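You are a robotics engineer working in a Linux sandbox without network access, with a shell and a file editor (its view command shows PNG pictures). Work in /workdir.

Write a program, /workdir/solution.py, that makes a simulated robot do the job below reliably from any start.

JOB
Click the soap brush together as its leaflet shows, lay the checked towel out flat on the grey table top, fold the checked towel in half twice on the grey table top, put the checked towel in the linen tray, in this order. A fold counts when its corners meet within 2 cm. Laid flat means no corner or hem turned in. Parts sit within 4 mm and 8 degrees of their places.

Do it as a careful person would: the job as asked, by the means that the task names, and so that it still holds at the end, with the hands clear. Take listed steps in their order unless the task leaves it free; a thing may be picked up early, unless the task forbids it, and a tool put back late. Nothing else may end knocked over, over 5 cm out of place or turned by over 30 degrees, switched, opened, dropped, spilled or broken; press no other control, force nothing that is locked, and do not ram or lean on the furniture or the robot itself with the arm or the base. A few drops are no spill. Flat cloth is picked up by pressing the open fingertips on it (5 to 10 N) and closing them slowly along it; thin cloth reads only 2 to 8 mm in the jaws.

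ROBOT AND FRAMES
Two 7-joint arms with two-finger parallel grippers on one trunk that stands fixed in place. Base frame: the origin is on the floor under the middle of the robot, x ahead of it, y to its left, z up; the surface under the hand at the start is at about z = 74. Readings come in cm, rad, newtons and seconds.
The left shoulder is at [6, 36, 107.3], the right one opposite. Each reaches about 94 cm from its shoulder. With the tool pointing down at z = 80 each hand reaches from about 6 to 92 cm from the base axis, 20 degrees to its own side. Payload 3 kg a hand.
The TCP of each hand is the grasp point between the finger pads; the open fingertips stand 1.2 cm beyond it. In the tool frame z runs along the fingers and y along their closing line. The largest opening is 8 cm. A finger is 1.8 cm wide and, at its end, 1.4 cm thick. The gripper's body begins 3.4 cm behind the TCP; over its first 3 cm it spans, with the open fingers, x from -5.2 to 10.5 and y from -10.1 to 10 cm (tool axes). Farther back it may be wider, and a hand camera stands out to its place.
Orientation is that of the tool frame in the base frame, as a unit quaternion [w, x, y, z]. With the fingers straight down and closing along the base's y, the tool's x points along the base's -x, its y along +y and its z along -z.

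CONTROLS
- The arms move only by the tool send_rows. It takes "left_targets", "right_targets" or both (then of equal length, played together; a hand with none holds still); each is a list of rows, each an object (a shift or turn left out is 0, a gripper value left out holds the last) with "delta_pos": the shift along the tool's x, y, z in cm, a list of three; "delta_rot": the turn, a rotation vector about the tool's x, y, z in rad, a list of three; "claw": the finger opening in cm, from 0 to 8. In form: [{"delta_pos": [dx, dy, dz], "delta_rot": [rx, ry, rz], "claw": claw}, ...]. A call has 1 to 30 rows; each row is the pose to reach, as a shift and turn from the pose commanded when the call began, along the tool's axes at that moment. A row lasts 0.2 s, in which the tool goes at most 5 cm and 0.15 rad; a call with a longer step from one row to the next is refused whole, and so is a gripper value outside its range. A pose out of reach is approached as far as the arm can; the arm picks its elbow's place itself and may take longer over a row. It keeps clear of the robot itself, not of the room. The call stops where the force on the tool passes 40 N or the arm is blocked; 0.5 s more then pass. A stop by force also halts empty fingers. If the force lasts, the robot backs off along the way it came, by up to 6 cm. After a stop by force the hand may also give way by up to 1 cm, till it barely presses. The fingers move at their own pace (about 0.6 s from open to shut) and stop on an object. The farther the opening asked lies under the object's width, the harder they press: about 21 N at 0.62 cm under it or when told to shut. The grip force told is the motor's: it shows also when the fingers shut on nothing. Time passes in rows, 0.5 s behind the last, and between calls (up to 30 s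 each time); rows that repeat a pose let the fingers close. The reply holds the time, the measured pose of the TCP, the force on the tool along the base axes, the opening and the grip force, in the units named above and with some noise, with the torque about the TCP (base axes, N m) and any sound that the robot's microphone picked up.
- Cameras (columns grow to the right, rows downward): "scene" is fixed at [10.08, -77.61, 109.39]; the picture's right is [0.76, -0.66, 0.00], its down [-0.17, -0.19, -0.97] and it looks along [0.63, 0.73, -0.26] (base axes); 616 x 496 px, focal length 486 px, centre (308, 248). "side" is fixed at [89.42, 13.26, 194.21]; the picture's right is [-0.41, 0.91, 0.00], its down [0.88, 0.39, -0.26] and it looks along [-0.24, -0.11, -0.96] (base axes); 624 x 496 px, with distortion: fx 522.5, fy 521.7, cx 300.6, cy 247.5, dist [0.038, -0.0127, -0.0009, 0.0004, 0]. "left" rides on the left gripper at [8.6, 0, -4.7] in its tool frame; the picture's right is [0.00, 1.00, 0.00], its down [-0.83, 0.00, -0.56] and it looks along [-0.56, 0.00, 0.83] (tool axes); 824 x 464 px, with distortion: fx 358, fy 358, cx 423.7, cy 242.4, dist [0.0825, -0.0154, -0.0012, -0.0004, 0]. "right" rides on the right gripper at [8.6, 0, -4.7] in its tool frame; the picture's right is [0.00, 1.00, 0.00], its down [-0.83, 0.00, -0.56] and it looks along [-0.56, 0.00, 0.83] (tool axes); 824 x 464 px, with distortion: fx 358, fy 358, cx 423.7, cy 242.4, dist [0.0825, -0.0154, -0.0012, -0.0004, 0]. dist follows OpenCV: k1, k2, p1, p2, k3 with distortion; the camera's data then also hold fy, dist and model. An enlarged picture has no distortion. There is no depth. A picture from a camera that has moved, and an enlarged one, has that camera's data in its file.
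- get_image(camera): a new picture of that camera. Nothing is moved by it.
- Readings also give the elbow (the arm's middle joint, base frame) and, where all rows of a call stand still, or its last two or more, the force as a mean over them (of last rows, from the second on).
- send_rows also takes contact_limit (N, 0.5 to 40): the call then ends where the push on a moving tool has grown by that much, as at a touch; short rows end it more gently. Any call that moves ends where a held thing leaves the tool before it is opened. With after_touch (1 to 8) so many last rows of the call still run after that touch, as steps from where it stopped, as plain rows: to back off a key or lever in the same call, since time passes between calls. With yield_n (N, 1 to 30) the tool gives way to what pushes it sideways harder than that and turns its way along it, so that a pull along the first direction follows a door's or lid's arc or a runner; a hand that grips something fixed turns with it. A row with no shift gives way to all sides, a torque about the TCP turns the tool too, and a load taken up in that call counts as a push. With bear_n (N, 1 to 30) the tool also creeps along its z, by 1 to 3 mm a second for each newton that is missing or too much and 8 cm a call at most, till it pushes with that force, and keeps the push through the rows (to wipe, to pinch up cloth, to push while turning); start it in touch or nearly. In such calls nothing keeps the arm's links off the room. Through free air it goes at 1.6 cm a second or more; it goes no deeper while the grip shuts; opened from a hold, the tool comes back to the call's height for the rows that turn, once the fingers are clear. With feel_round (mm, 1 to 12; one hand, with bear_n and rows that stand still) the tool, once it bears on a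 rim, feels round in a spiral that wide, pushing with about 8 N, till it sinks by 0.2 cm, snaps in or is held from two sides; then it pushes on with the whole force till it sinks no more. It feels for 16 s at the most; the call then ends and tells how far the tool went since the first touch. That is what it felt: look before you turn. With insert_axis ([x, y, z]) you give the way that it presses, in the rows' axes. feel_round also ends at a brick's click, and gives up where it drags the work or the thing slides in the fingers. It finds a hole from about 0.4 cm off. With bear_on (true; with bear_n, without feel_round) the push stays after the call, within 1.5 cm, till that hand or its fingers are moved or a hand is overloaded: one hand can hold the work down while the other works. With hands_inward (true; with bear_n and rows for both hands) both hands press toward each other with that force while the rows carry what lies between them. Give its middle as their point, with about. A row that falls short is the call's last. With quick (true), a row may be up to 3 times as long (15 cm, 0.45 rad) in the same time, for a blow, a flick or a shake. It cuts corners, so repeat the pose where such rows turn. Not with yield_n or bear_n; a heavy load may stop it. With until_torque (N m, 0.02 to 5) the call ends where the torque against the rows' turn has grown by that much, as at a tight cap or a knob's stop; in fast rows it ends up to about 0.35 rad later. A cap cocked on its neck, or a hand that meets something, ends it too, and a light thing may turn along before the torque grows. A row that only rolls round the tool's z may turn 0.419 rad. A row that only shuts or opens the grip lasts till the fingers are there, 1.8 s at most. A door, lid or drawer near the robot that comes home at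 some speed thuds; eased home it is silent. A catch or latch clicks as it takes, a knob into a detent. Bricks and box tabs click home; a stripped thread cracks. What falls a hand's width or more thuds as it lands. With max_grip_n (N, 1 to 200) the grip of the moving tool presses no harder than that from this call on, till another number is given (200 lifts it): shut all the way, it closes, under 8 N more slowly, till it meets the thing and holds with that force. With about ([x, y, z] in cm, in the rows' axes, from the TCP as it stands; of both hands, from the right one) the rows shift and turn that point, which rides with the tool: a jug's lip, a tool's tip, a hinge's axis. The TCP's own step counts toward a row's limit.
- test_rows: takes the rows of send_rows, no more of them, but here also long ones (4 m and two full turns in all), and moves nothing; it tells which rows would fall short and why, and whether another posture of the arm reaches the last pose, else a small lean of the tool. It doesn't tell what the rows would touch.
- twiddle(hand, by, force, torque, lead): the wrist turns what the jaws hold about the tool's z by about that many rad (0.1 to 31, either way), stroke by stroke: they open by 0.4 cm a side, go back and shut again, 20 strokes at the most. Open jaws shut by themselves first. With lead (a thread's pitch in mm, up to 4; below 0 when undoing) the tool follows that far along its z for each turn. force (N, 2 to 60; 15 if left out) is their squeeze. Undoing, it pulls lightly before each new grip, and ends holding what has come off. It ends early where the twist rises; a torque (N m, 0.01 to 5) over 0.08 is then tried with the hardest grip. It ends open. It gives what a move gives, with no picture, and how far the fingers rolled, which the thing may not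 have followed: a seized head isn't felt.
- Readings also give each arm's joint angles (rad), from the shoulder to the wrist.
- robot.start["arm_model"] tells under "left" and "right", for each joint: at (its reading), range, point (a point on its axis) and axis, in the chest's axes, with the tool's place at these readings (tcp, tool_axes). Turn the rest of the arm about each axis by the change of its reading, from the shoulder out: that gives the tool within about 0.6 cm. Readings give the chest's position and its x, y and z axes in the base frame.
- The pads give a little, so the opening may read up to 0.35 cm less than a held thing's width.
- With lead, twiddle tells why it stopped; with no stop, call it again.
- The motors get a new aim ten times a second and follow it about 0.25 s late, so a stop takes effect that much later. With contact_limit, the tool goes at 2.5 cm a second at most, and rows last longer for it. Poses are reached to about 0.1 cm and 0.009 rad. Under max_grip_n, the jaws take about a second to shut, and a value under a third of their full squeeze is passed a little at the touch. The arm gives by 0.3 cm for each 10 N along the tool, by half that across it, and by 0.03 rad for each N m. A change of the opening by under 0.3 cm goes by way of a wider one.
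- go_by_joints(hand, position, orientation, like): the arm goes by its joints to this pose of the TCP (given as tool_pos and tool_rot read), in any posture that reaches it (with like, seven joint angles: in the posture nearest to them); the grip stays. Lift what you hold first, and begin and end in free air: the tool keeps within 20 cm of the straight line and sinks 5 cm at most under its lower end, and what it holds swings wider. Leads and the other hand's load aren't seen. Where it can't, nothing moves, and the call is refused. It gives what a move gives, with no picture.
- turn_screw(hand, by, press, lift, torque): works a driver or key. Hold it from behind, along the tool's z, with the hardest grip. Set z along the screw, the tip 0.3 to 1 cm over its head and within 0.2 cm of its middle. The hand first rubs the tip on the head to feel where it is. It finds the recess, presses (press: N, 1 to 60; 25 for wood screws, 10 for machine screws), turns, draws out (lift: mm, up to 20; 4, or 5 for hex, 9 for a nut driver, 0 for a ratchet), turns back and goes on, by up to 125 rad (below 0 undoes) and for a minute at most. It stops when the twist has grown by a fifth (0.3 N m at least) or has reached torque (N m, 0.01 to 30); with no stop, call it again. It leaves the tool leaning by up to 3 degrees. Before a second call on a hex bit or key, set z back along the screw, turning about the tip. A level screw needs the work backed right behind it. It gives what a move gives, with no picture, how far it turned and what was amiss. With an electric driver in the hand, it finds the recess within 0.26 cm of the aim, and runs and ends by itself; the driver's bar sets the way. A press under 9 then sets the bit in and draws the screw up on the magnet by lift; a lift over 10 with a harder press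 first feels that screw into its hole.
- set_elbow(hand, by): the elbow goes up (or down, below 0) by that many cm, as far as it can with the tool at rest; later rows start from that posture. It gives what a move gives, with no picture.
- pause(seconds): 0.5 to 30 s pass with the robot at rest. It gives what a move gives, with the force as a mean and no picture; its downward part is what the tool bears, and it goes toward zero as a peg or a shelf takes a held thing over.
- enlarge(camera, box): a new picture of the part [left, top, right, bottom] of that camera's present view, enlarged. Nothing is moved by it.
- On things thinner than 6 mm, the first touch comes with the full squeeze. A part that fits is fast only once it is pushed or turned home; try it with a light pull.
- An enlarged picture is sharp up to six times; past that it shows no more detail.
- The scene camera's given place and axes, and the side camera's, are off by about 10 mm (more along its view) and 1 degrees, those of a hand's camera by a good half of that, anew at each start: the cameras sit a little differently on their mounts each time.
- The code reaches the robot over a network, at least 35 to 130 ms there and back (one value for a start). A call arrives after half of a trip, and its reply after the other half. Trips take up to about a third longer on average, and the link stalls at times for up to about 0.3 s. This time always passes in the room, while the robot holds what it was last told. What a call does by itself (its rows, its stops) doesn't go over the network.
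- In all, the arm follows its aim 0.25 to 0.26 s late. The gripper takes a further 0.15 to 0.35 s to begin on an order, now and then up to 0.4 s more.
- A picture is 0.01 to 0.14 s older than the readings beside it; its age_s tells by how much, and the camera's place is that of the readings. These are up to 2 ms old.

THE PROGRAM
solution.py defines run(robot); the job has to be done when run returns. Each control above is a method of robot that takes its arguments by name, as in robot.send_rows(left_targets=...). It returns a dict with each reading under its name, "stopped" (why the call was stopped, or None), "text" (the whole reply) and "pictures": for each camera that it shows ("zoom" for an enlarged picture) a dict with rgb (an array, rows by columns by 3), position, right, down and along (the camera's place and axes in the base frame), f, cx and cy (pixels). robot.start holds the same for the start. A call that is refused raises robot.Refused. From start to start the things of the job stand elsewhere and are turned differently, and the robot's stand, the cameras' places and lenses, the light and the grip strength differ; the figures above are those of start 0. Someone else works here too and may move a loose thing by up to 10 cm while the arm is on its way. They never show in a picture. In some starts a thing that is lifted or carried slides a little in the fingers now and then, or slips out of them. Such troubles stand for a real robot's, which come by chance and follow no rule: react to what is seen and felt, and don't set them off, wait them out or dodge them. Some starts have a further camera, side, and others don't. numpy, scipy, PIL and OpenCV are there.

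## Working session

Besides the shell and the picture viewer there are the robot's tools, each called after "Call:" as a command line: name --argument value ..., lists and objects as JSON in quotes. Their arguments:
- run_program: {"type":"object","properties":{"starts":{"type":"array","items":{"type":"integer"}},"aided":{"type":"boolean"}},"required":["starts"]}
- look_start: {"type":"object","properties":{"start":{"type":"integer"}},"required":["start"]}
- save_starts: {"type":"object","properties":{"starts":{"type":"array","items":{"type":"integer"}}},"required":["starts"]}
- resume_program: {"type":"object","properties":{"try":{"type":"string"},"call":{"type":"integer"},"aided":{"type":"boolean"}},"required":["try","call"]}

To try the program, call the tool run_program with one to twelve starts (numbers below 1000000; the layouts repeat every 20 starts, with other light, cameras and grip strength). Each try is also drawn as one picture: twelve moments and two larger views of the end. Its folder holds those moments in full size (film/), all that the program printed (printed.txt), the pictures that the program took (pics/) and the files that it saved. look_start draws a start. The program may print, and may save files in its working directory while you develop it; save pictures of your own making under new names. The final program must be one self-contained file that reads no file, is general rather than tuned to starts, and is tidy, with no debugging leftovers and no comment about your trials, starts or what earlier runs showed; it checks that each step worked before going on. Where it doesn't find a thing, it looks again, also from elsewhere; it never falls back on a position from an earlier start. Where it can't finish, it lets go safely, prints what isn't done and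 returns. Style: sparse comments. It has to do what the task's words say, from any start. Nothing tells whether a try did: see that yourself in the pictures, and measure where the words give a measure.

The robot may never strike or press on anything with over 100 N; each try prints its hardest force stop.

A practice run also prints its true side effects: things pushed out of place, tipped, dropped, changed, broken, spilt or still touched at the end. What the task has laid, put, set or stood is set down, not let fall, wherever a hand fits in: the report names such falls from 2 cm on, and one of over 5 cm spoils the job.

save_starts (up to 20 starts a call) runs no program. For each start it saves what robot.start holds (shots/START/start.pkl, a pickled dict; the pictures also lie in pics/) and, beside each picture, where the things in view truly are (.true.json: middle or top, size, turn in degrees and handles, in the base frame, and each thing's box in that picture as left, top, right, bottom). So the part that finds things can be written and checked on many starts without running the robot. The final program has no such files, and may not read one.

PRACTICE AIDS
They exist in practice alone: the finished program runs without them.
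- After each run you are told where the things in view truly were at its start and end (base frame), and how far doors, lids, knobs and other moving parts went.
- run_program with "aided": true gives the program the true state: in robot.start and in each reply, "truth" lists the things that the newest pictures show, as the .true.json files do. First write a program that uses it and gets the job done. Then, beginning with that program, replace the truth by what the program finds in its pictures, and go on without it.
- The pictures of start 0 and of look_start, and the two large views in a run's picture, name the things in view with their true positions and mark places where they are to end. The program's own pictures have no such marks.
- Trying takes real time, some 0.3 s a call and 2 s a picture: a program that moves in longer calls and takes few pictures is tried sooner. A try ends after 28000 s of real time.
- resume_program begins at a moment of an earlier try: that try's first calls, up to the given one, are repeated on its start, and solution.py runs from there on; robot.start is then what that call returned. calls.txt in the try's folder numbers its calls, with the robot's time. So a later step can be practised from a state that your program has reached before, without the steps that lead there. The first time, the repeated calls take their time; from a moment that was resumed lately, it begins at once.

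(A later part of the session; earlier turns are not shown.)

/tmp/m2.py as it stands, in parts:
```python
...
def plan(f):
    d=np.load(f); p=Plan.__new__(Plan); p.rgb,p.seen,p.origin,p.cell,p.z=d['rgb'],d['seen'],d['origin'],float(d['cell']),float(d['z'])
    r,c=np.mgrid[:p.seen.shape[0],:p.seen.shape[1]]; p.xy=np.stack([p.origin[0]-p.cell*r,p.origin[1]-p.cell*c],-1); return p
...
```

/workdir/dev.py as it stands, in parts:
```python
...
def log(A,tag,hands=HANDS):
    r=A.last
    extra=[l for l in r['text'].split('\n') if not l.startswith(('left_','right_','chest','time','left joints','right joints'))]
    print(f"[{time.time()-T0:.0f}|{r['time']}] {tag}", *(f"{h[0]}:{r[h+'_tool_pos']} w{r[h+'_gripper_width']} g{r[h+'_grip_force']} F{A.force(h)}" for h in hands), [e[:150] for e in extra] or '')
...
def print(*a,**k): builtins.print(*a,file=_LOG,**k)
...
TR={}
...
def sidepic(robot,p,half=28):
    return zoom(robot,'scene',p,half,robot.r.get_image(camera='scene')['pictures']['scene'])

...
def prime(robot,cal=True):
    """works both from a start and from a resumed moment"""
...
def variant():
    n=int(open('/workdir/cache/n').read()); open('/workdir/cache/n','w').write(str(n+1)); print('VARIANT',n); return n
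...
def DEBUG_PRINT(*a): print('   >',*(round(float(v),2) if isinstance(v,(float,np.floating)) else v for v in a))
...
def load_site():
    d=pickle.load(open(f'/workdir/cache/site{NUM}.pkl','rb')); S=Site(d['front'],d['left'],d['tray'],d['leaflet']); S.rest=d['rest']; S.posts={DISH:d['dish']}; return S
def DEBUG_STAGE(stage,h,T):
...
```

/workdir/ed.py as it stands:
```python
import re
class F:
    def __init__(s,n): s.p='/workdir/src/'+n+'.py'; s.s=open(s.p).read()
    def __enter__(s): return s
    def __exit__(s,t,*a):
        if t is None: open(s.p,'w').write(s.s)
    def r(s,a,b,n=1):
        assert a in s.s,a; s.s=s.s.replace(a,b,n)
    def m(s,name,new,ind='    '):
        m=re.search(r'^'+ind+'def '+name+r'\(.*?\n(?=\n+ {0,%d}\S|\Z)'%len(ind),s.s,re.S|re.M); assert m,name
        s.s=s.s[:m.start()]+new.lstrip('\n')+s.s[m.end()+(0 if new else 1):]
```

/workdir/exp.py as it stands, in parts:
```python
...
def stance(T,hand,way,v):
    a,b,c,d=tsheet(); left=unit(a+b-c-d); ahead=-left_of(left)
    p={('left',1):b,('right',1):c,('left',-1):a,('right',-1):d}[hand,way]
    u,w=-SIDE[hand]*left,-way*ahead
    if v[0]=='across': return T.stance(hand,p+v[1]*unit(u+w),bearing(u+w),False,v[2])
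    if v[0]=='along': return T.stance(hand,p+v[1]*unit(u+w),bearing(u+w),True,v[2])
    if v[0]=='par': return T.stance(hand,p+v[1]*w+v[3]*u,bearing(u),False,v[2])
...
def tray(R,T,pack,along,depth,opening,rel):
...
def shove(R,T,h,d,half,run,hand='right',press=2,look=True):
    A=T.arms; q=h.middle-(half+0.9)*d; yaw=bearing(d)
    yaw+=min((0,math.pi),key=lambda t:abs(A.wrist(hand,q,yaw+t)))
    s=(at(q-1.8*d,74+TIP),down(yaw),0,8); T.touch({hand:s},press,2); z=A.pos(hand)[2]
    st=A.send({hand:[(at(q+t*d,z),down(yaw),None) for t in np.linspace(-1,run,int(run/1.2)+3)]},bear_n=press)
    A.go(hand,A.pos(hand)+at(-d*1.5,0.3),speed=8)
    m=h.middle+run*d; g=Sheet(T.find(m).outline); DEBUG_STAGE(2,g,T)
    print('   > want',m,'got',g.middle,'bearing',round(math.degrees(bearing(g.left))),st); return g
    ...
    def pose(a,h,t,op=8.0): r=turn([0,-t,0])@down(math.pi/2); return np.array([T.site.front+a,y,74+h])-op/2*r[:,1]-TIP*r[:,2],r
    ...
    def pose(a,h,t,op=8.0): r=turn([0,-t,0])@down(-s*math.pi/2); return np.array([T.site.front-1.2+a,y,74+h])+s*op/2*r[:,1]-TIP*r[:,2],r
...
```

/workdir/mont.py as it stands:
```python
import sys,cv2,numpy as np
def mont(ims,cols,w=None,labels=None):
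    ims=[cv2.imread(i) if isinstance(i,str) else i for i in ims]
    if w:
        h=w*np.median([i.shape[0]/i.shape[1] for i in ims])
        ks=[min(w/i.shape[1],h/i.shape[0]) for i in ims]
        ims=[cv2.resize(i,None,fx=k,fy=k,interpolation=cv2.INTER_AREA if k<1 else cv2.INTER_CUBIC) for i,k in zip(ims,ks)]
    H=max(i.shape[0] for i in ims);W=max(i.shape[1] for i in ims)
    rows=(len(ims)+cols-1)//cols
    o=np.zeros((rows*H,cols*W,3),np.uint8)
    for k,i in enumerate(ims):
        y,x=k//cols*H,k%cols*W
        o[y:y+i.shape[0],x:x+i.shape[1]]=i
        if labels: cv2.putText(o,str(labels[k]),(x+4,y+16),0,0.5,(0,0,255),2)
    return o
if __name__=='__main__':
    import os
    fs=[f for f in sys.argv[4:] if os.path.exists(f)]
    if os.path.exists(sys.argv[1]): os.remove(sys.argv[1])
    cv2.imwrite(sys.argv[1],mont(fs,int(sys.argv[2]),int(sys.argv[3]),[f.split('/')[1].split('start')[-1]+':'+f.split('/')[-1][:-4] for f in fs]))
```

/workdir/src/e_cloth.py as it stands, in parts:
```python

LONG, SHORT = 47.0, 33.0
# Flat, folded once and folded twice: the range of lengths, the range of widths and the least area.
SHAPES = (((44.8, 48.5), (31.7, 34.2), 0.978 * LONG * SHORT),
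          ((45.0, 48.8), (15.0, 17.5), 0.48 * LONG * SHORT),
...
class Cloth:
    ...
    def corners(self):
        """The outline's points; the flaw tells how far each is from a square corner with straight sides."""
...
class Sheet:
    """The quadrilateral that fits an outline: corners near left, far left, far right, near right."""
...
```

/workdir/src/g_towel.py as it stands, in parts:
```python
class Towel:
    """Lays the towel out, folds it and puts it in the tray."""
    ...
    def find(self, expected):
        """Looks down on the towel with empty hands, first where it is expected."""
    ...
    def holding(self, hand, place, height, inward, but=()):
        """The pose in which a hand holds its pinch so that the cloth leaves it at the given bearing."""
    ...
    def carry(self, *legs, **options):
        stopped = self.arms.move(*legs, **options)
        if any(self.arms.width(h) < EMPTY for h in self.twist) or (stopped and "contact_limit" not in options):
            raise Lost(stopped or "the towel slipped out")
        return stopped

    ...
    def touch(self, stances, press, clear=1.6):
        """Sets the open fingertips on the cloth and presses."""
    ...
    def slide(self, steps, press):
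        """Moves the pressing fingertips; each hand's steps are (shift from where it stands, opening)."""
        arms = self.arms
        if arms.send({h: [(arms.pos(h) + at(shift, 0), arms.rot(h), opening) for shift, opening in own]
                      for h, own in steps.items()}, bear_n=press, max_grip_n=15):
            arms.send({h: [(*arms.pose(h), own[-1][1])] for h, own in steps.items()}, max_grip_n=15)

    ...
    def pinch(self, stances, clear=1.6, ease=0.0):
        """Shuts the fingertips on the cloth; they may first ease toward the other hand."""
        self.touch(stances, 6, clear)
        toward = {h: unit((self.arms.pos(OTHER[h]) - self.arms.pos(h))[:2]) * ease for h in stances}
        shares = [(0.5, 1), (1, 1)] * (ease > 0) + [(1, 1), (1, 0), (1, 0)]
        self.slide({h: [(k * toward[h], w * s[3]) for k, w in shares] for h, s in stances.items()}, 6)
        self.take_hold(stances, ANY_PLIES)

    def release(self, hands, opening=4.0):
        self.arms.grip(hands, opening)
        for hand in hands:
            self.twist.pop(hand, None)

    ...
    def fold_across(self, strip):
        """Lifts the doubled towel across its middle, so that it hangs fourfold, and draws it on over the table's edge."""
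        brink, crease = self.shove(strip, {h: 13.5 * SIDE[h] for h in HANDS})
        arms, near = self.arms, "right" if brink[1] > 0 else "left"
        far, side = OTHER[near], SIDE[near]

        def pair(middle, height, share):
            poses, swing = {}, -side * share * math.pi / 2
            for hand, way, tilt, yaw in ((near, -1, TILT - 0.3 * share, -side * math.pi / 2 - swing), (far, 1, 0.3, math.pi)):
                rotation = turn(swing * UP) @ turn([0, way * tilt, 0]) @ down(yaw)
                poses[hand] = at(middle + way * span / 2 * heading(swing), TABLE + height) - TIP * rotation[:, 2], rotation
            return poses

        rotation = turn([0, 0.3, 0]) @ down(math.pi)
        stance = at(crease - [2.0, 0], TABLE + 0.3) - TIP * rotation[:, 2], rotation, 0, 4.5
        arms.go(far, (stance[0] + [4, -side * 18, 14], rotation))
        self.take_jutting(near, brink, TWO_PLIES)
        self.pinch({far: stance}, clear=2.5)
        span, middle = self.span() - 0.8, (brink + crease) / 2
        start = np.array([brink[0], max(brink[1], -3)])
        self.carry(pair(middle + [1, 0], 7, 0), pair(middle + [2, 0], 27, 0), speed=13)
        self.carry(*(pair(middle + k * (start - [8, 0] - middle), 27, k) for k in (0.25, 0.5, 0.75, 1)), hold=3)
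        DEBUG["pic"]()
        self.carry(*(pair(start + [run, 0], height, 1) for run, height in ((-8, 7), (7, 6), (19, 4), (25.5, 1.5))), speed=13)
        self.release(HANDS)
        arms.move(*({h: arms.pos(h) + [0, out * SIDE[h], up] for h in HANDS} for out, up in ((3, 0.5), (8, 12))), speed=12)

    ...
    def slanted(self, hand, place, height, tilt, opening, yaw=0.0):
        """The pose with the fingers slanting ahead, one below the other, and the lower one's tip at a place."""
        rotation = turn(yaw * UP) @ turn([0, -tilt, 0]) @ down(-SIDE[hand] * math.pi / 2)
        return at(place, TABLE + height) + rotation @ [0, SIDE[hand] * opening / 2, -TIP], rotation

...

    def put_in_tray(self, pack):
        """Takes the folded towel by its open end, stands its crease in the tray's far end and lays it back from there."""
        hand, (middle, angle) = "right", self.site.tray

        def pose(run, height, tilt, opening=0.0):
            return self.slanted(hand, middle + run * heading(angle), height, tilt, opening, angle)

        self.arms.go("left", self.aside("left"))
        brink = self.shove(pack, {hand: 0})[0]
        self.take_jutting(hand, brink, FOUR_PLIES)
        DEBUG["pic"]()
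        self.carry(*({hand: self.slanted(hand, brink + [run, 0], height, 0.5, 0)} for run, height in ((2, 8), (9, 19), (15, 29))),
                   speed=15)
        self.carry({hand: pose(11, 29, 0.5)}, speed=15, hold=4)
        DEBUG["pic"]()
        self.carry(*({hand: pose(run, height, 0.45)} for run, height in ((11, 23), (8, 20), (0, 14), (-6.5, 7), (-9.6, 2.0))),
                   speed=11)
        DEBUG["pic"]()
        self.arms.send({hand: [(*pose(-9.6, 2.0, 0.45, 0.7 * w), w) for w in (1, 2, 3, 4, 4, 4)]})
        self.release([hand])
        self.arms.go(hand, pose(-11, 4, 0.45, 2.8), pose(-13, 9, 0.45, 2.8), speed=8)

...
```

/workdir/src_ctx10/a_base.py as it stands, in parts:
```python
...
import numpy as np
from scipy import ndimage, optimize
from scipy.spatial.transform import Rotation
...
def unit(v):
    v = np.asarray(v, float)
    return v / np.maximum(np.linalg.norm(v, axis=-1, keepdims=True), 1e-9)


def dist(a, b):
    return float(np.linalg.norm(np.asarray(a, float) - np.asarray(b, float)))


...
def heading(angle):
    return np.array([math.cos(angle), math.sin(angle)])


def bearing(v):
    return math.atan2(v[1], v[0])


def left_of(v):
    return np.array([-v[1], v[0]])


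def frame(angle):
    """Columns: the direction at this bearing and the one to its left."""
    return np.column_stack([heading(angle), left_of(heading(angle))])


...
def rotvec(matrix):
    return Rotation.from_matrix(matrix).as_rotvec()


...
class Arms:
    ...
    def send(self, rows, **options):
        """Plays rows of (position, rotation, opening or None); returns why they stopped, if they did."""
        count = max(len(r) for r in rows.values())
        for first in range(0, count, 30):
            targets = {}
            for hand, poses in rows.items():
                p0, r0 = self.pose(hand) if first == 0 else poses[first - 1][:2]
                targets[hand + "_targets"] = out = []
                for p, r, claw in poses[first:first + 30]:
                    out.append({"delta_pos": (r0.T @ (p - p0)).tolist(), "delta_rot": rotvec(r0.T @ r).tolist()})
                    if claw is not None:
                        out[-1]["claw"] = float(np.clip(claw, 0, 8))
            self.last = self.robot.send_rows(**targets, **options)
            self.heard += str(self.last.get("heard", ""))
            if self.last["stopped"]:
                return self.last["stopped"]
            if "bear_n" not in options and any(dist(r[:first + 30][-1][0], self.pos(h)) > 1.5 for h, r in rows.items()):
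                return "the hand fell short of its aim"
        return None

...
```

View /workdir/v/a.jpg

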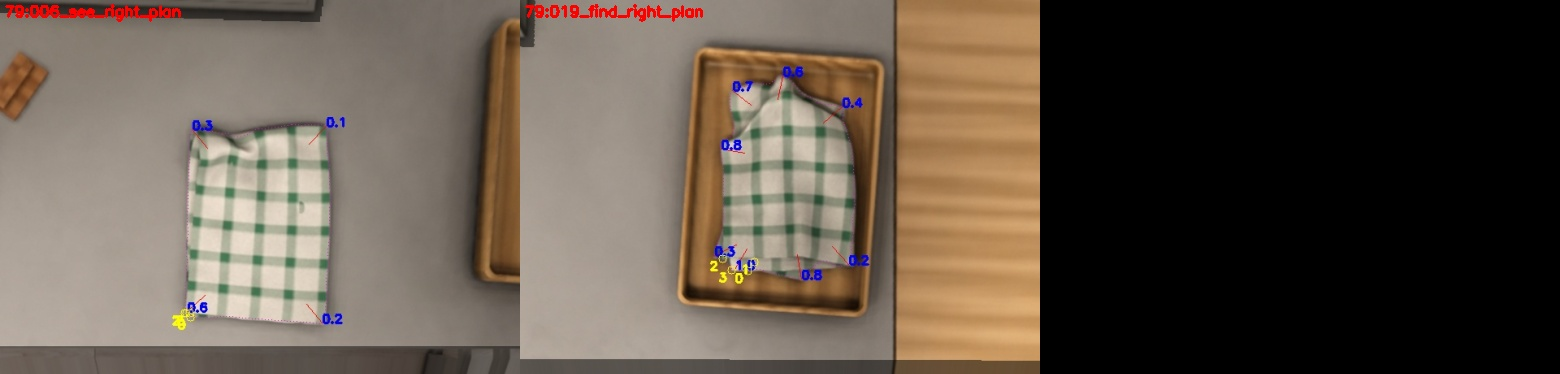

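```bash
cd /workdir && cat > exp2.py <<'E'
def look(T,tag,where=None):
    c=T.find(T.room if where is None else where); h=Sheet(c.outline); DEBUG_STAGE(tag,h,T); return c,h
def layers(axis=np.array([1.,0])):
    C=np.array(TR['checked towel']['own_corners']); m=C[:,:2].mean(0)
    print('   > along',((C[:,:2]-m)@axis).round(1),'across',((C[:,:2]-m)@left_of(axis)).round(1),'z',C[:,2]-74,'max',round(max(dist(a,b) for a in C for b in C),1))
def tow(R,T,pack,nip,lead,high,L=17,parts=3):
    A=T.arms; hand='right'; middle,angle=T.site.tray
    C=pack.corners[np.argmax(pack.corners@[1,-1])]; d=unit(C-pack.middle); along,depth,op=nip
    p0=C-depth*d; t0=bearing(d); t1=angle-math.atan2(16.5,23.5); p1=middle+(14.3-depth)*heading(t1)
    q0,q1=p0-L*d,p1-L*heading(t1); ctrl=np.array([q0,q0+4*d,q1-lead*heading(t1),q1])
    T.pinch({hand:T.stance(hand,p0,t0+math.pi,along,op,-1.2)},clear=3)
    legs=[]
    for k in np.linspace(0,1,25)**1.3:
        q=np.array([(1-k)**3,3*k*(1-k)**2,3*k*k*(1-k),k**3])@ctrl; t=unit(np.array([(1-k)**2,2*k*(1-k),k*k])@np.diff(ctrl,axis=0)); p=q+L*t
        z=np.interp(((p-middle)@frame(angle))[1],[15,24],[high,1.5])
        legs.append({hand:T.holding(hand,p,z,bearing(-t),('tray',))})
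    print('   >',[l[hand][0].round().tolist() for l in legs[::3]])
    for part in np.array_split(np.arange(len(legs)),parts):
        T.carry(*(legs[i] for i in part),speed=10); sidepic(R,A.pos(hand)+[-8,8,-3],22)
    T.carry({hand:T.holding(hand,p+t,1.6,bearing(-t),('tray',))},speed=8); T.release([hand],3)
    look(T,'t',middle); layers()
E
cat > solution.py <<'E'
exec(open('/workdir/dev.py').read()); exec(open('/workdir/exp2.py').read())
@guarded
def run(robot):
    SHOW.clear(); R,A,E=prime(robot); T=Towel(A,E,load_site()); v=variant()
    c,h=look(T,'a'); tow(R,T,h,*[((False,2.4,4.0),22,6),((True,1.6,4.5),22,6)][v])
E
echo 0 > cache/n
cat > last.sh <<'E'
#!/bin/bash
# last.sh N : brief logs + pictures of the last N tries
cd /workdir; fs=""; for d in $(ls -d runs/* | tail -$1); do echo "== $d"; grep -E "^STAGE|^RES|   > |Error|Lost|Missed|Failed|reach|passed its|other arm|line [0-9]|VARIANT" $d/log.txt | cut -c1-230; fs="$fs $(ls $d/d/*sidepic*.png 2>/dev/null) $(ls $d/d/*plan.jpg | tail -1)"; done; python3 mont.py v/a.jpg ${2:-4} ${3:-400} $fs
E
chmod +x last.sh
```

```text
(no output)
```

Call:
resume_program --try "134_start79" --call 246 --aided true

```text
start 79: the program ran to its end; ended at 469 s after 25 calls; force stops 0; side effects: none; picture: runs/140_start79/film.png
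truly, at the start (base frame, cm): brush dish middle [82.0, 11.7, 75.0], turned 114.0 degrees; bristle head middle [58.4, 31.6, 76.1], turned -90.0 degrees; brush seal middle [83.3, 28.8, 74.9], turned -125.0 degrees; soap chamber middle [70.7, 13.5, 76.2], turned 113.0 degrees; push top middle [62.0, 24.0, 74.9], turned 41.0 degrees; checked towel middle [72.6, -1.7, 75.9], its own corners [[69.1, 10.2, 74.1], [76.8, 2.4, 74.1], [79.7, -0.7, 74.1], [63.6, -15.9, 74.1]], 24% lying open; grey table top top [82.7, -4.8, 74.0], turned -90.0 degrees; linen tray top [73.9, -39.5, 74.6], turned -94.0 degrees; ring rest middle [83.3, 28.8, 74.3], turned -125.0 degrees; linen tray middle [73.9, -39.5, 75.4], turned -94.0 degrees
truly, at the end (base frame, cm): brush dish middle [70.4, 38.1, 75.0], turned 109.0 degrees; bristle head middle [70.3, 38.2, 76.9], turned -91.0 degrees; brush seal middle [70.3, 38.2, 77.9], turned -124.0 degrees; soap chamber middle [70.3, 38.2, 80.4], turned 170.0 degrees; push top middle [70.3, 38.2, 82.9], turned 41.0 degrees; checked towel middle [72.0, -43.4, 75.4], its own corners [[59.5, -37.7, 77.0], [59.5, -37.3, 76.6], [59.9, -39.3, 76.2], [59.7, -39.5, 76.2]], 26% lying open; grey table top top [82.7, -4.8, 74.0], turned -90.0 degrees; linen tray top [73.9, -39.5, 74.6], turned -94.0 degrees; linen tray middle [73.9, -39.5, 75.4], turned -94.0 degrees
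```

Call:
resume_program --try "134_start79" --call 246 --aided true

```text
start 79: the program ran to its end; ended at 464 s after 25 calls; force stops 0; side effects: none; picture: runs/141_start79/film.png
truly, at the start (base frame, cm): brush dish middle [82.0, 11.7, 75.0], turned 114.0 degrees; bristle head middle [58.4, 31.6, 76.1], turned -90.0 degrees; brush seal middle [83.3, 28.8, 74.9], turned -125.0 degrees; soap chamber middle [70.7, 13.5, 76.2], turned 113.0 degrees; push top middle [62.0, 24.0, 74.9], turned 41.0 degrees; checked towel middle [72.6, -1.7, 75.9], its own corners [[69.1, 10.2, 74.1], [76.8, 2.4, 74.1], [79.7, -0.7, 74.1], [63.6, -15.9, 74.1]], 24% lying open; grey table top top [82.7, -4.8, 74.0], turned -90.0 degrees; linen tray top [73.9, -39.5, 74.6], turned -94.0 degrees; ring rest middle [83.3, 28.8, 74.3], turned -125.0 degrees; linen tray middle [73.9, -39.5, 75.4], turned -94.0 degrees
truly, at the end (base frame, cm): brush dish middle [70.4, 38.1, 75.0], turned 109.0 degrees; bristle head middle [70.3, 38.2, 76.9], turned -91.0 degrees; brush seal middle [70.3, 38.2, 77.9], turned -124.0 degrees; soap chamber middle [70.3, 38.2, 80.4], turned 170.0 degrees; push top middle [70.3, 38.2, 82.9], turned 41.0 degrees; checked towel middle [76.6, -39.5, 75.0], its own corners [[67.0, -29.6, 74.7], [67.5, -29.1, 74.7], [66.9, -29.5, 75.8], [67.2, -29.6, 74.9]], 26% lying open; grey table top top [82.7, -4.8, 74.0], turned -90.0 degrees; linen tray top [73.9, -39.5, 74.6], turned -94.0 degrees; linen tray middle [73.9, -39.5, 75.4], turned -94.0 degrees
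```

```bash
cd /workdir && ./last.sh 2
```

```text
== runs/140_start79
VARIANT 0
STAGE a @006 mid[-5.  0.] L[24.1 22.5] W[17.4 17.3] r0.7 b0.5 a0.261 open 0.26 SPREAD 1.1 [ 0.4 -0.1 -0.1 -0.1]
   > pinched r 0.24
   > [[77.0, -8.0, 77.0], [67.0, -16.0, 77.0], [61.0, -18.0, 78.0], [59.0, -21.0, 80.0], [59.0, -26.0, 81.0], [60.0, -32.0, 81.0], [64.0, -39.0, 81.0], [72.0, -44.0, 81.0], [83.0, -47.0, 81.0]]
STAGE t @022 mid[  1. -43.] L[23.6 23.6] W[16.5 18.5] r1.6 b1.9 a0.265 open 0.26 SPREAD 2.2 [-0.   0.1  0.1 -0.2]
   > along [-0.2 -0.2  0.2  0. ] across [ 0.8  1.2 -0.8 -1. ] z [3.  2.6 2.2 2.2] max 2.2
== runs/141_start79
VARIANT 1
STAGE a @006 mid[-5.  0.] L[24.1 22.6] W[17.3 17.3] r0.7 b0.5 a0.261 open 0.26 SPREAD 1.1 [ 0.4 -0.1 -0.1 -0.1]
   > pinched r 0.43
   > [[77.0, -9.0, 77.0], [68.0, -16.0, 77.0], [62.0, -18.0, 79.0], [60.0, -21.0, 80.0], [59.0, -26.0, 81.0], [61.0, -32.0, 81.0], [65.0, -39.0, 81.0], [73.0, -45.0, 81.0], [84.0, -48.0, 81.0]]
STAGE t @022 mid[  6. -39.] L[24.  23.6] W[17.2 16.7] r0.4 b0.5 a0.260 open 0.26 SPREAD 1.3 [ 0.1 -0.3  0.2 -0.1]
   > along [-0.2  0.3 -0.2  0. ] across [-0.1  0.4 -0.  -0.1] z [0.7 0.7 1.8 0.9] max 1.3
```

View /workdir/v/a.jpg

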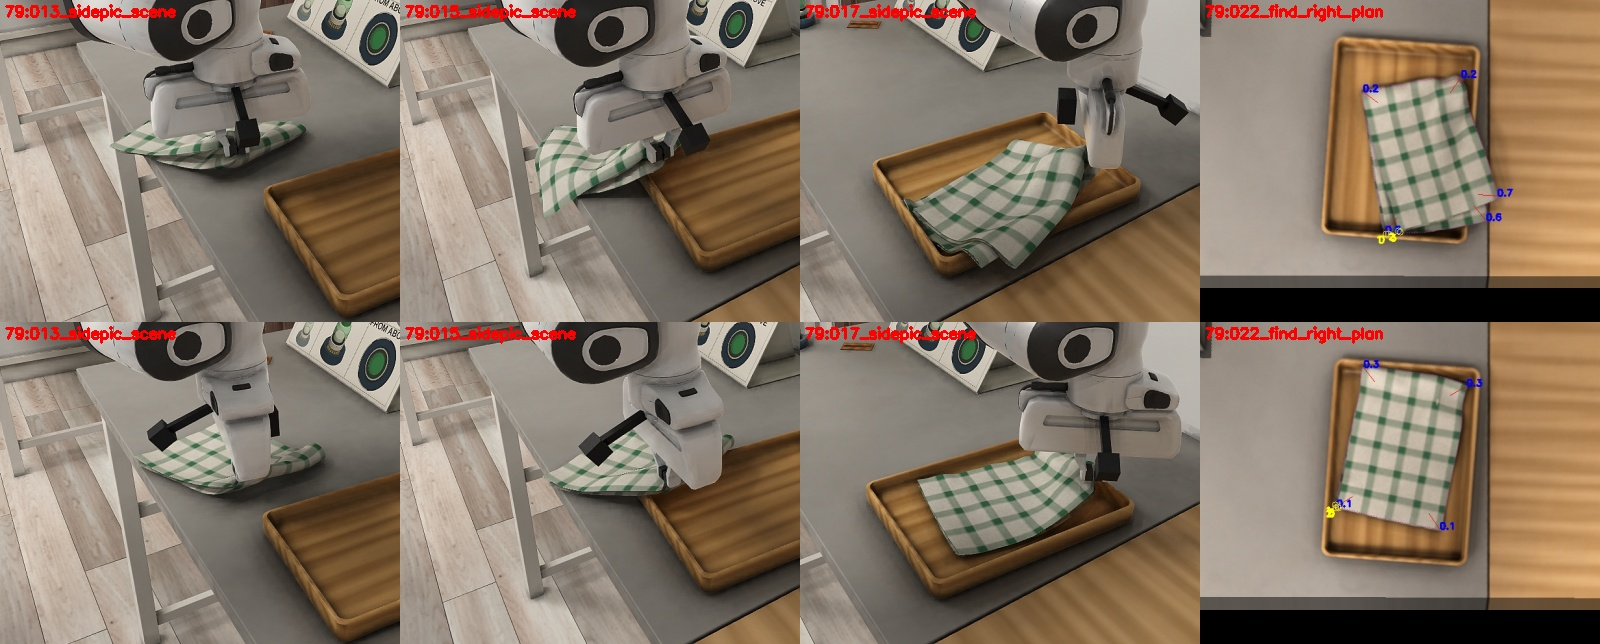

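```bash
cd /workdir && ls *.py *.sh | tr '\n' ' '; grep -ln "def ik\|def fk" *.py; grep -l "test_rows" runs/13*/solution.py runs/12*/solution.py 2>/dev/null; ls runs/135*/ ; cat $(grep -l "test_rows" runs/13*/*.py runs/12*/*.py 2>/dev/null | tail -1) | head -40; sed -n '/^def find_tray/,/^def /p;/^def survey/,$p' src/d_find.py; sed -n '/def assemble/,$p' src/f_brush.py
```

```text
brief.sh corn.py crop.py cyc.sh dev.py e1.py e2.py ed.py exp.py exp2.py flipv.py full.py last.sh lay.py loop.py mm.sh mont.py pics.sh pl.sh show.sh solution.py summ.py t1.py t2.py t3.py t4.py t5.py t6.py t7.py tr.py tw.sh calls.txt
d
film
film.png
log.txt
pics
printed.txt
solution.py
def find_tray(views, middle=(65, 0), half=(42, 75)):
    """The middle of the wooden tray and the bearing of its long side."""
    votes = seen = 0
    for view in views:
        plan = Plan(view, middle, half, TABLE + TRAY_RIM, 0.25)
        warm = tones(plan.rgb)[2]
        votes = votes + plan.seen * np.clip((warm - np.percentile(warm[plan.seen], 20) - 0.2) / 0.3, 0, 1)
        seen = seen + plan.seen
    wood = np.float32(votes / np.maximum(seen, 1))
    offsets = -plan.cell * np.moveaxis(np.mgrid[-84:85, -84:85], 0, -1)
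    options = []
    for angle in np.radians(np.arange(-90, 90, 2)):
        gap = box_gap(np.abs(offsets @ frame(angle)) - TRAY_HALF)
        band = np.float32(-np.clip(gap / 0.3, -1, 1) * (np.abs(gap) < 1.5))
        score = cv2.filter2D(wood, -1, band / band[band > 0].sum())
        options.append((score.max(), plan.xy.reshape(-1, 2)[score.argmax()], angle))
    score, place, angle = max(options, key=lambda o: o[0])
    DEBUG['tray'] = score
    return (place, angle) if score > 0.3 else None


def find_leaflet(views, points):
def survey(arms, eyes):
    """Looks over the table with both hands, aligns their cameras and finds what is to stay in place."""
    views = [eyes.look(h) for h in HANDS]
    arms.move({h: at(arms.pos(h), TABLE + 34) for h in HANDS})
    for x, y, distance, yaw, pitch, roll in ((78, 12, 60, 0.3, 0.3, 0), (68, 0, 50, 0.9, 0, 0.15),
                                             (64, 0, 50, -0.3, -0.45, 0.55), (58, 18, 50, -0.6, -0.8, 0.15),
                                             (52, 26, 56, 0, -0.55, 0), (70, 22, 62, 0, -0.35, 0)):
        poses = {}
        for hand in HANDS:
            rotation = turn([-SIDE[hand] * roll, 0, 0]) @ down(-SIDE[hand] * yaw, pitch)
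            poses[hand] = (at((x, SIDE[hand] * y), TABLE) - rotation @ (CAMERA + distance * CAMERA_AXIS), rotation)
        arms.move(poses, hold=1)
        views += [eyes.look(h) for h in HANDS]
    eyes.mounts, points = fit_mounts(views, HANDS * (len(views) // 2))
    tray = find_tray(views[-4:]) or find_tray(views)
    leaflet = find_leaflet(views, points)
    if not tray or not leaflet:
        raise Failed("the tray or the leaflet shows in none of the views")
    return Site(*find_table(views, tray[0]), tray, leaflet), views[-6::2]
    def assemble(self, views, edge):
        """Puts the brush together and leaves it to the left of the given place."""
        self.take_stock(views)
        self.arms.go("right", (np.array([38, -46, TABLE + 36]), down()))
        for part in PARTS[1:]:
            self.mount(part)
        for _ in range(5):
            fast = False
            with contextlib.suppress(Lost):
                self.slide_aside(edge)
                self.let_go()
                fast = self.holds_together()
            self.let_go()
            if fast and self.sits(TOP):
                self.site.posts = {DISH: self.site.posts[DISH]}
                return
        raise Failed("the brush does not hold together")
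```

```bash
cd /workdir && python3 - <<'E'
from ed import F
with F('g_towel') as f:
    f.m('drag','''
    def jut(self, strip):
        """Presses both hands' fingertips on the crease and slides the doubled towel out over the table's edge."""
        arms, crease, angle = self.arms, strip.corners[1:3].mean(0), bearing(strip.ahead)
        goal = np.array([self.site.front - MARGIN - JUT + strip.widths.mean(), crease[1]])
        holds = {h: np.array([-0.7, 13.5 * SIDE[h]]) for h in HANDS}
        places = {h: crease + frame(angle) @ holds[h] for h in HANDS}
        self.touch({h: self.stance(h, places[h], angle, False, 8.0) for h in HANDS}, 4, 2.5)
        self.slide({h: [(k * (goal + holds[h] - places[h]), 8) for k in np.linspace(0.1, 1, 10)] for h in HANDS}, 4)
        return Sheet(self.find(goal - [4, 0]).outline)
''')
    f.r('''        brink, crease = self.shove(strip, {h: 13.5 * SIDE[h] for h in HANDS})
        arms, near = self.arms, "right" if brink[1] > 0 else "left"
''','''        strip = self.jut(strip)
        crease, ahead = strip.corners[1:3].mean(0), left_of(unit(strip.corners[2] - strip.corners[1]))
        brink = crease - ahead * (crease[0] - self.site.front + MARGIN) / ahead[0]
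        DEBUG_PRINT("jut", crease[0] - brink[0], math.degrees(bearing(ahead)), strip.lengths.round(1))
        arms, near = self.arms, "left"
''')
    f.m('put_in_tray','''
    def put_in_tray(self, pack):
        """Tows the folded towel over the rim by its closed corner, on a curve that leaves it in line with the tray."""
        hand, (middle, angle) = "right", self.site.tray
        corner = max(pack.corners, key=lambda c: c @ heading(-DIAGONAL))
        first, last = unit(corner - pack.middle), heading(angle - DIAGONAL)
        # The towel follows like a cart with its axle this far behind its middle.
        start, end = pack.middle - 4.3 * first, middle - 5.5 * last
        curve = interpolate.CubicHermiteSpline((0, 1), (start, end), dist(start, end) * np.array([0.3 * first, 1.7 * last]))
        self.pinch({hand: self.stance(hand, corner - 1.6 * first, bearing(-first), True, 4.5, -1.2)}, clear=3)
        legs = []
        for share in np.linspace(0, 1, 25) ** 1.3:
            ahead = unit(curve(share, 1))
            place = curve(share) + 17 * ahead
            height = np.interp((place - middle) @ left_of(heading(angle)), (15, 24), (6, 1.5))
            legs.append({hand: self.holding(hand, place, height, bearing(-ahead), ("tray",))})
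        self.carry(*legs, {hand: self.holding(hand, place + last, 1.6, bearing(-last), ("tray",))}, speed=10)
        self.release([hand], 3.0)
''')
with F('e_cloth') as f: f.r("LONG, SHORT = 47.0, 33.0\n","LONG, SHORT = 47.0, 33.0\nDIAGONAL = math.atan2(SHORT, LONG)\n")
with F('a_base') as f: f.r("import ndimage, optimize","import interpolate, ndimage, optimize")
E
cat > solution.py <<'E'
exec(open('/workdir/dev.py').read()); exec(open('/workdir/exp2.py').read())
@guarded
def run(robot):
    SHOW.clear(); R,A,E=prime(robot); T=Towel(A,E,load_site()); v=variant()
    c,h=look(T,'a')
    p0,r0=A.pose('left')
    for front in (32,37,42,47,52,55):
        out=''
        for y in (-16,-12,-8,0,4,8,12,16,20):
            rows=[T.slanted('left',np.array([front-1.2+a,y]),z,t,8) for a,z,t in SCOOP]
            r=robot.test_rows(left_targets=[{"delta_pos":(r0.T@(p-p0)).tolist(),"delta_rot":rotvec(r0.T@q).tolist()} for p,q in rows])
            out+=f" {y}:{'X' if 'short' in r['text'] and 'no row' not in r['text'].lower() else 'ok'}"
            if front==32 and y in(0,20): print('   >',r['text'][:220].replace('\n',' '))
        print('   >',front,out)
    T.fold_across(h); c,h=look(T,'b'); layers(); T.put_in_tray(h); look(T,'t',T.site.tray[0]); layers()
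E
echo 0 > cache/n; sed -i 's/\$(ls \$d\/d\/\*plan.jpg | tail -1)/$(ls $d\/d\/*plan.jpg | tail -${P:-1})/' last.sh
```

```text
(no output)
```

Call:
resume_program --try "126_start79" --call 215 --aided true

```text
start 79: the program ran to its end; ended at 468 s after 100 calls; force stops 0; side effects: none; picture: runs/142_start79/film.png
truly, at the start (base frame, cm): brush dish middle [82.0, 11.7, 75.0], turned 114.0 degrees; bristle head middle [58.4, 31.6, 76.1], turned -90.0 degrees; brush seal middle [83.3, 28.8, 74.9], turned -125.0 degrees; soap chamber middle [70.7, 13.5, 76.2], turned 113.0 degrees; push top middle [62.0, 24.0, 74.9], turned 41.0 degrees; checked towel middle [72.6, -1.7, 75.9], its own corners [[69.1, 10.2, 74.1], [76.8, 2.4, 74.1], [79.7, -0.7, 74.1], [63.6, -15.9, 74.1]], 24% lying open; grey table top top [82.7, -4.8, 74.0], turned -90.0 degrees; linen tray top [73.9, -39.5, 74.6], turned -94.0 degrees; ring rest middle [83.3, 28.8, 74.3], turned -125.0 degrees; linen tray middle [73.9, -39.5, 75.4], turned -94.0 degrees
truly, at the end (base frame, cm): brush dish middle [70.4, 38.1, 75.0], turned 109.0 degrees; bristle head middle [70.3, 38.2, 76.9], turned -91.0 degrees; brush seal middle [70.3, 38.2, 77.9], turned -124.0 degrees; soap chamber middle [70.3, 38.2, 80.4], turned 170.0 degrees; push top middle [70.3, 38.2, 82.9], turned 41.0 degrees; checked towel middle [74.3, -39.4, 75.2], its own corners [[59.7, -36.5, 74.7], [68.3, -28.3, 78.7], [68.3, -28.5, 77.6], [59.5, -37.6, 76.0]], 30% lying open; grey table top top [82.7, -4.8, 74.0], turned -90.0 degrees; linen tray top [73.9, -39.5, 74.6], turned -94.0 degrees; linen tray middle [73.9, -39.5, 75.4], turned -94.0 degrees
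```

```bash
cd /workdir && P=4 ./last.sh 1
```

```text
== runs/142_start79
VARIANT 0
STAGE a @009 mid[-9.  0.] L[47.7 47.2] W[16.9 17. ] r0.9 b0.6 a0.513 open 0.51 PAIRS [-0.2 -0.3] [-0.3 -0.3]
   > every row is in reach
   > every row is in reach
   > 32  -16:ok -12:ok -8:ok 0:ok 4:ok 8:ok 12:ok 16:ok 20:ok
   > 37  -16:ok -12:ok -8:ok 0:ok 4:ok 8:ok 12:ok 16:ok 20:ok
   > 42  -16:ok -12:ok -8:ok 0:ok 4:ok 8:ok 12:ok 16:ok 20:ok
   > 47  -16:ok -12:ok -8:ok 0:ok 4:ok 8:ok 12:ok 16:ok 20:ok
   > 52  -16:ok -12:ok -8:ok 0:ok 4:ok 8:ok 12:ok 16:ok 20:ok
   > 55  -16:ok -12:ok -8:ok 0:ok 4:ok 8:ok 12:ok 16:ok 20:ok
   > jut 14.04 -0.12 [47.2 47.2]
   > pinched l 0.25
   > pinched r 0.48
STAGE b @035  open 0.3
   > along [-3.6  3.   4.6 -3.8] across [-5.6  6.6  5.6 -6.8] z [0.1 0.4 0.4 0.2] max 15.0
   > pinched r 0.37
STAGE t @046  open 0.3
   > along [-4.2  4.3  4.3 -4.5] across [-3.8  4.4  4.2 -4.9] z [0.7 4.7 3.6 2. ] max 13.1
```

View /workdir/v/a.jpg

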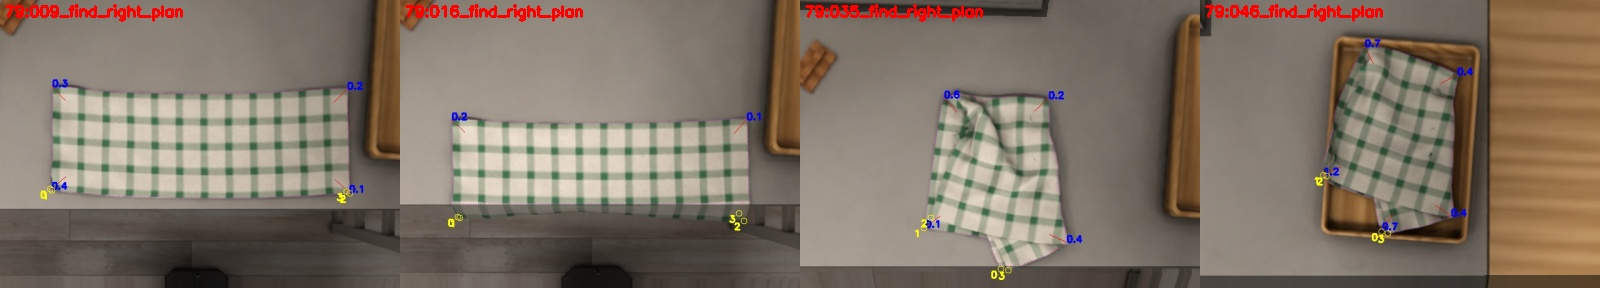

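```bash
cd /workdir && grep -vE "test_rows|^[0-9]+ \[[^]]*\] run" runs/142_start79/log.txt | sed -n 8,45p | sed 's/ stops so far.*//' | cut -c1-200; echo; sed 's/ stops so far.*//' runs/134_start79/log.txt | cut -c1-200 | head -40; ls runs/142_start79/film
```

```text
     sheet mid [62.07 -1.19] L[47.67 47.21] W[16.87 16.97] rag 0.9 blunt [0.6 0.1 0.1 0.4] area 801
STAGE a @009 mid[-9.  0.] L[47.7 47.2] W[16.9 17. ] r0.9 b0.6 a0.513 open 0.51 PAIRS [-0.2 -0.3] [-0.3 -0.3]
   > every row is in reach
   > every row is in reach
   > 32  -16:ok -12:ok -8:ok 0:ok 4:ok 8:ok 12:ok 16:ok 20:ok
   > 37  -16:ok -12:ok -8:ok 0:ok 4:ok 8:ok 12:ok 16:ok 20:ok
   > 42  -16:ok -12:ok -8:ok 0:ok 4:ok 8:ok 12:ok 16:ok 20:ok
   > 47  -16:ok -12:ok -8:ok 0:ok 4:ok 8:ok 12:ok 16:ok 20:ok
   > 52  -16:ok -12:ok -8:ok 0:ok 4:ok 8:ok 12:ok 16:ok 20:ok
   > 55  -16:ok -12:ok -8:ok 0:ok 4:ok 8:ok 12:ok 16:ok 20:ok
10 [27|380.6] touch<jut l:[70.2,12.3,77.9] w7.96 g0 F[1,0,1] r:[69.9,-14.7,77.9] w7.96 g0 F[0,1,0]
11 [30|382.0] touch<jut l:[69.9,12.3,75.6] w7.96 g0 F[0,0,0] r:[69.6,-14.9,75.7] w7.96 g0 F[0,0,0]
12 [35|383.2] touch<jut l:[69.9,12.3,75.4] w7.96 g0 F[-1,1,5] r:[69.7,-14.8,75.4] w7.96 g0 F[-2,0,4]
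13 [44|385.8] slide<jut l:[64.3,12.3,75.4] w7.96 g0 F[0,0,4] r:[64.2,-14.8,75.4] w7.96 g0 F[0,-1,3]
14 [52|390.1] stand_over<find l:[51.9,54.7,111.7] w7.96 g0 F[0,0,0] r:[60.8,-1.3,114.2] w7.96 g0 F[0,0,0]
15 [53|391.6] stand_over<find r:[60.6,-1.3,114.2] w7.96 g0 F[0,0,0]
     sheet mid [58.08 -1.3 ] L[47.22 47.21] W[13.47 13.36] rag 0.6 blunt [0.  0.1 0.1 0. ] area 629
   > jut 14.04 -0.12 [47.2 47.2]
17 [58|396.9] fold_across r:[67.3,-19.2,89.4] w7.96 g0 F[0,0,0]
18 [63|402.4] take_jutting<fold_across l:[48.9,-1.0,76.6] w7.96 g0 F[0,0,0]
19 [71|405.9] take_jutting<fold_across l:[53.5,-1.4,78.7] w7.96 g0 F[0,0,1]
20 [84|409.9] take_jutting<fold_across l:[50.3,-1.2,76.3] w0.25 g14 F[0,-1,0]
21 [88|411.0] take_hold<take_jutting l:[50.3,-1.2,77.0] w0.25 g14 F[0,0,-1]
   > pinched l 0.25
22 [96|413.1] touch<pinch r:[63.1,-1.3,77.8] w4.45 g0 F[0,0,1]
23 [100|414.4] touch<pinch r:[63.1,-1.3,76.0] w4.45 g0 F[1,0,0]
24 [104|415.6] touch<pinch r:[63.0,-1.3,75.6] w4.45 g0 F[0,-1,7]
25 [120|419.2] slide<pinch r:[63.0,-1.2,75.6] w0.5 g15 F[0,1,5]
26 [125|420.4] take_hold<pinch r:[62.9,-1.3,76.0] w0.48 g15 F[0,1,0]
   > pinched r 0.48
27 [137|423.1] fold_across l:[53.5,-1.2,101.9] w0.25 g14 F[1,0,-1] r:[65.5,-1.3,102.1] w0.48 g14 F[-1,1,-1]
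28 [154|426.7] fold_across l:[42.8,4.5,102.2] w0.25 g14 F[1,-1,0] r:[42.7,-6.8,102.2] w0.47 g14 F[0,2,0]
29 [185|431.7] fold_across l:[76.3,4.3,76.7] w0.25 g14 F[0,-2,0] r:[76.2,-7.2,76.7] w0.47 g14 F[0,2,1]
30 [190|433.0] release<fold_across l:[76.3,4.4,76.6] w3.98 g0 F[0,0,0] r:[76.3,-7.3,76.6] w3.99 g0 F[0,0,0]
31 [195|435.3] fold_across l:[76.2,12.4,88.7] w3.98 g0 F[0,0,0] r:[76.2,-15.4,88.6] w3.99 g0 F[1,-1,2]
32 [198|438.8] stand_over<find l:[51.9,54.9,111.9] w3.98 g0 F[0,1,1] r:[64.3,-1.3,113.9] w3.99 g0 F[0,0,0]
33 [201|441.9] unwind<stand_over l:[51.9,54.7,112.0] w3.98 g0 F[0,0,1] r:[64.3,-1.3,113.8] w3.99 g0 F[0,-1,1]
34 [202|443.1] stand_over<find r:[64.3,-1.3,113.8] w7.96 g0 F[0,0,-1]

1 [1|370.2] prime l:[52.1,54.9,111.8] w3.98 g0 F[1,0,0] r:[64.2,-1.3,113.9] w7.96 g0 F[1,-1,0]
4 [3|371.3] stand_over l:[52.1,54.8,112.0] w3.98 g0 F[-1,0,0] r:[64.3,-1.2,113.8] w7.96 g0 F[1,0,0]
5 [4|372.1] stand_over r:[64.3,-1.2,113.8] w7.96 g0 F[0,-1,1]
     sheet mid [62.05 -1.16] L[47.64 47.22] W[16.87 16.88] rag 0.9 blunt [0.5 0.1 0.  0.3] area 802
STAGE a @006 mid[-9.  0.] L[47.6 47.2] W[16.9 16.9] r0.9 b0.5 a0.513 open 0.51 PAIRS [-0.2 -0.3] [-0.3 -0.3]
7 [7|376.2] touch<shove l:[73.0,12.4,77.8] w7.97 g0 F[0,0,0] r:[72.7,-14.8,77.8] w7.96 g0 F[0,1,0]
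8 [9|377.6] touch<shove l:[72.9,12.3,75.6] w7.97 g0 F[1,0,1] r:[72.7,-14.6,75.7] w7.96 g0 F[0,0,0]
9 [9|378.8] touch<shove l:[72.9,12.3,75.2] w7.97 g0 F[-1,-1,3] r:[72.7,-14.6,75.2] w7.96 g0 F[-1,0,3]
10 [17|381.9] slide<shove l:[66.3,12.3,75.2] w7.97 g0 F[1,0,0] r:[66.2,-14.4,75.2] w7.94 g0 F[0,2,0]
11 [19|382.7] slide<shove l:[66.4,12.2,75.2] w7.97 g0 F[0,-1,0] r:[66.3,-14.5,75.2] w7.95 g0 F[-1,0,1]
12 [20|383.8] shove<fold_across l:[66.5,12.2,84.2] w7.97 g0 F[-1,0,0] r:[66.2,-14.5,84.3] w7.96 g0 F[0,0,0]
13 [22|389.0] fold_across r:[67.4,-19.2,89.4] w7.96 g0 F[0,0,0]
14 [25|393.3] take_jutting<fold_across l:[48.6,-1.1,76.6] w7.97 g0 F[0,0,0]
15 [30|396.0] take_jutting<fold_across l:[53.4,-1.2,78.6] w7.97 g0 F[1,-1,0]
16 [40|400.0] take_jutting<fold_across l:[50.4,-1.1,76.2] w0.27 g14 F[0,2,0]
17 [42|401.1] take_hold<take_jutting l:[50.3,-1.1,77.0] w0.27 g14 F[0,1,0]
   > pinched l 0.27
18 [48|403.3] touch<pinch r:[63.2,-1.0,77.9] w4.48 g0 F[0,1,0]
19 [51|404.6] touch<pinch r:[63.3,-1.3,75.9] w4.48 g0 F[0,0,0]
20 [54|405.8] touch<pinch r:[63.2,-1.3,75.6] w4.48 g0 F[0,0,4]
21 [67|409.4] slide<pinch r:[63.2,-1.2,75.6] w0.49 g14 F[-1,-1,8]
22 [73|410.6] take_hold<pinch r:[63.1,-1.3,76.1] w0.48 g14 F[0,0,-1]
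   > pinched r 0.48
23 [85|413.4] fold_across l:[53.8,-1.1,102.0] w0.27 g13 F[0,0,-1] r:[65.6,-1.1,102.0] w0.48 g14 F[0,-1,-1]
24 [98|416.9] fold_across l:[42.8,4.6,102.1] w0.27 g14 F[1,-1,1] r:[42.7,-7.1,102.2] w0.51 g14 F[1,0,-1]
25 [116|422.2] fold_across l:[76.2,4.8,76.6] w0.27 g14 F[-1,-1,1] r:[76.3,-7.2,76.6] w0.51 g14 F[0,1,0]
26 [119|423.4] release<fold_across l:[76.1,4.8,76.5] w3.96 g0 F[0,0,0] r:[76.3,-7.2,76.6] w3.96 g0 F[0,0,-1]
27 [122|425.5] fold_across l:[76.1,12.7,88.6] w3.96 g0 F[1,-1,0] r:[76.3,-15.2,88.5] w3.96 g0 F[0,0,0]
28 [124|429.6] stand_over l:[52.0,54.5,112.3] w3.96 g0 F[0,0,0] r:[64.4,-1.2,113.9] w3.96 g0 F[0,0,0]
29 [126|432.9] unwind<stand_over l:[52.0,54.7,112.0] w3.96 g0 F[-1,0,0] r:[64.4,-1.2,113.9] w3.96 g0 F[1,0,-1]
30 [127|434.1] stand_over r:[64.4,-1.2,113.9] w7.98 g0 F[0,-1,0]
     sheet mid [66.38 -0.99] L[24.14 22.62] W[17.36 17.32] rag 0.7 blunt [0.3 0.5 0.2 0.4] area 410
STAGE b @031 mid[-5.  0.] L[24.1 22.6] W[17.4 17.3] r0.7 b0.5 a0.261 open 0.26 SPREAD 1.1 [ 0.4 -0.1 -0.1 -0.1]
   > along [-0.4  0.1  0.1  0.1] across [-0.3  0.2  0.2 -0.2] z [0.1 0.1 1.  0.3] max 1.1
RES calls 31
32 [128|435.1] put_in_tray l:[52.1,54.8,112.0] w3.96 g0 F[0,0,0]
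33 [130|438.1] touch<shove r:[80.0,-1.2,77.6] w7.98 g0 F[0,0,-1]
34 [130|439.3] touch<shove r:[80.2,-1.4,75.9] w7.98 g0 F[0,0,0]
35 [131|440.5] touch<shove r:[80.3,-1.4,75.4] w7.97 g0 F[-1,1,2]
36 [141|444.0] slide<shove r:[73.6,-0.9,75.4] w7.98 g0 F[1,-1,3]
00_369s.png
01_369s.png
02_390s.png
03_390s.png
04_411s.png
05_411s.png
06_433s.png
07_433s.png
08_459s.png
09_459s.png
10_468s.png
11_468s.png
```

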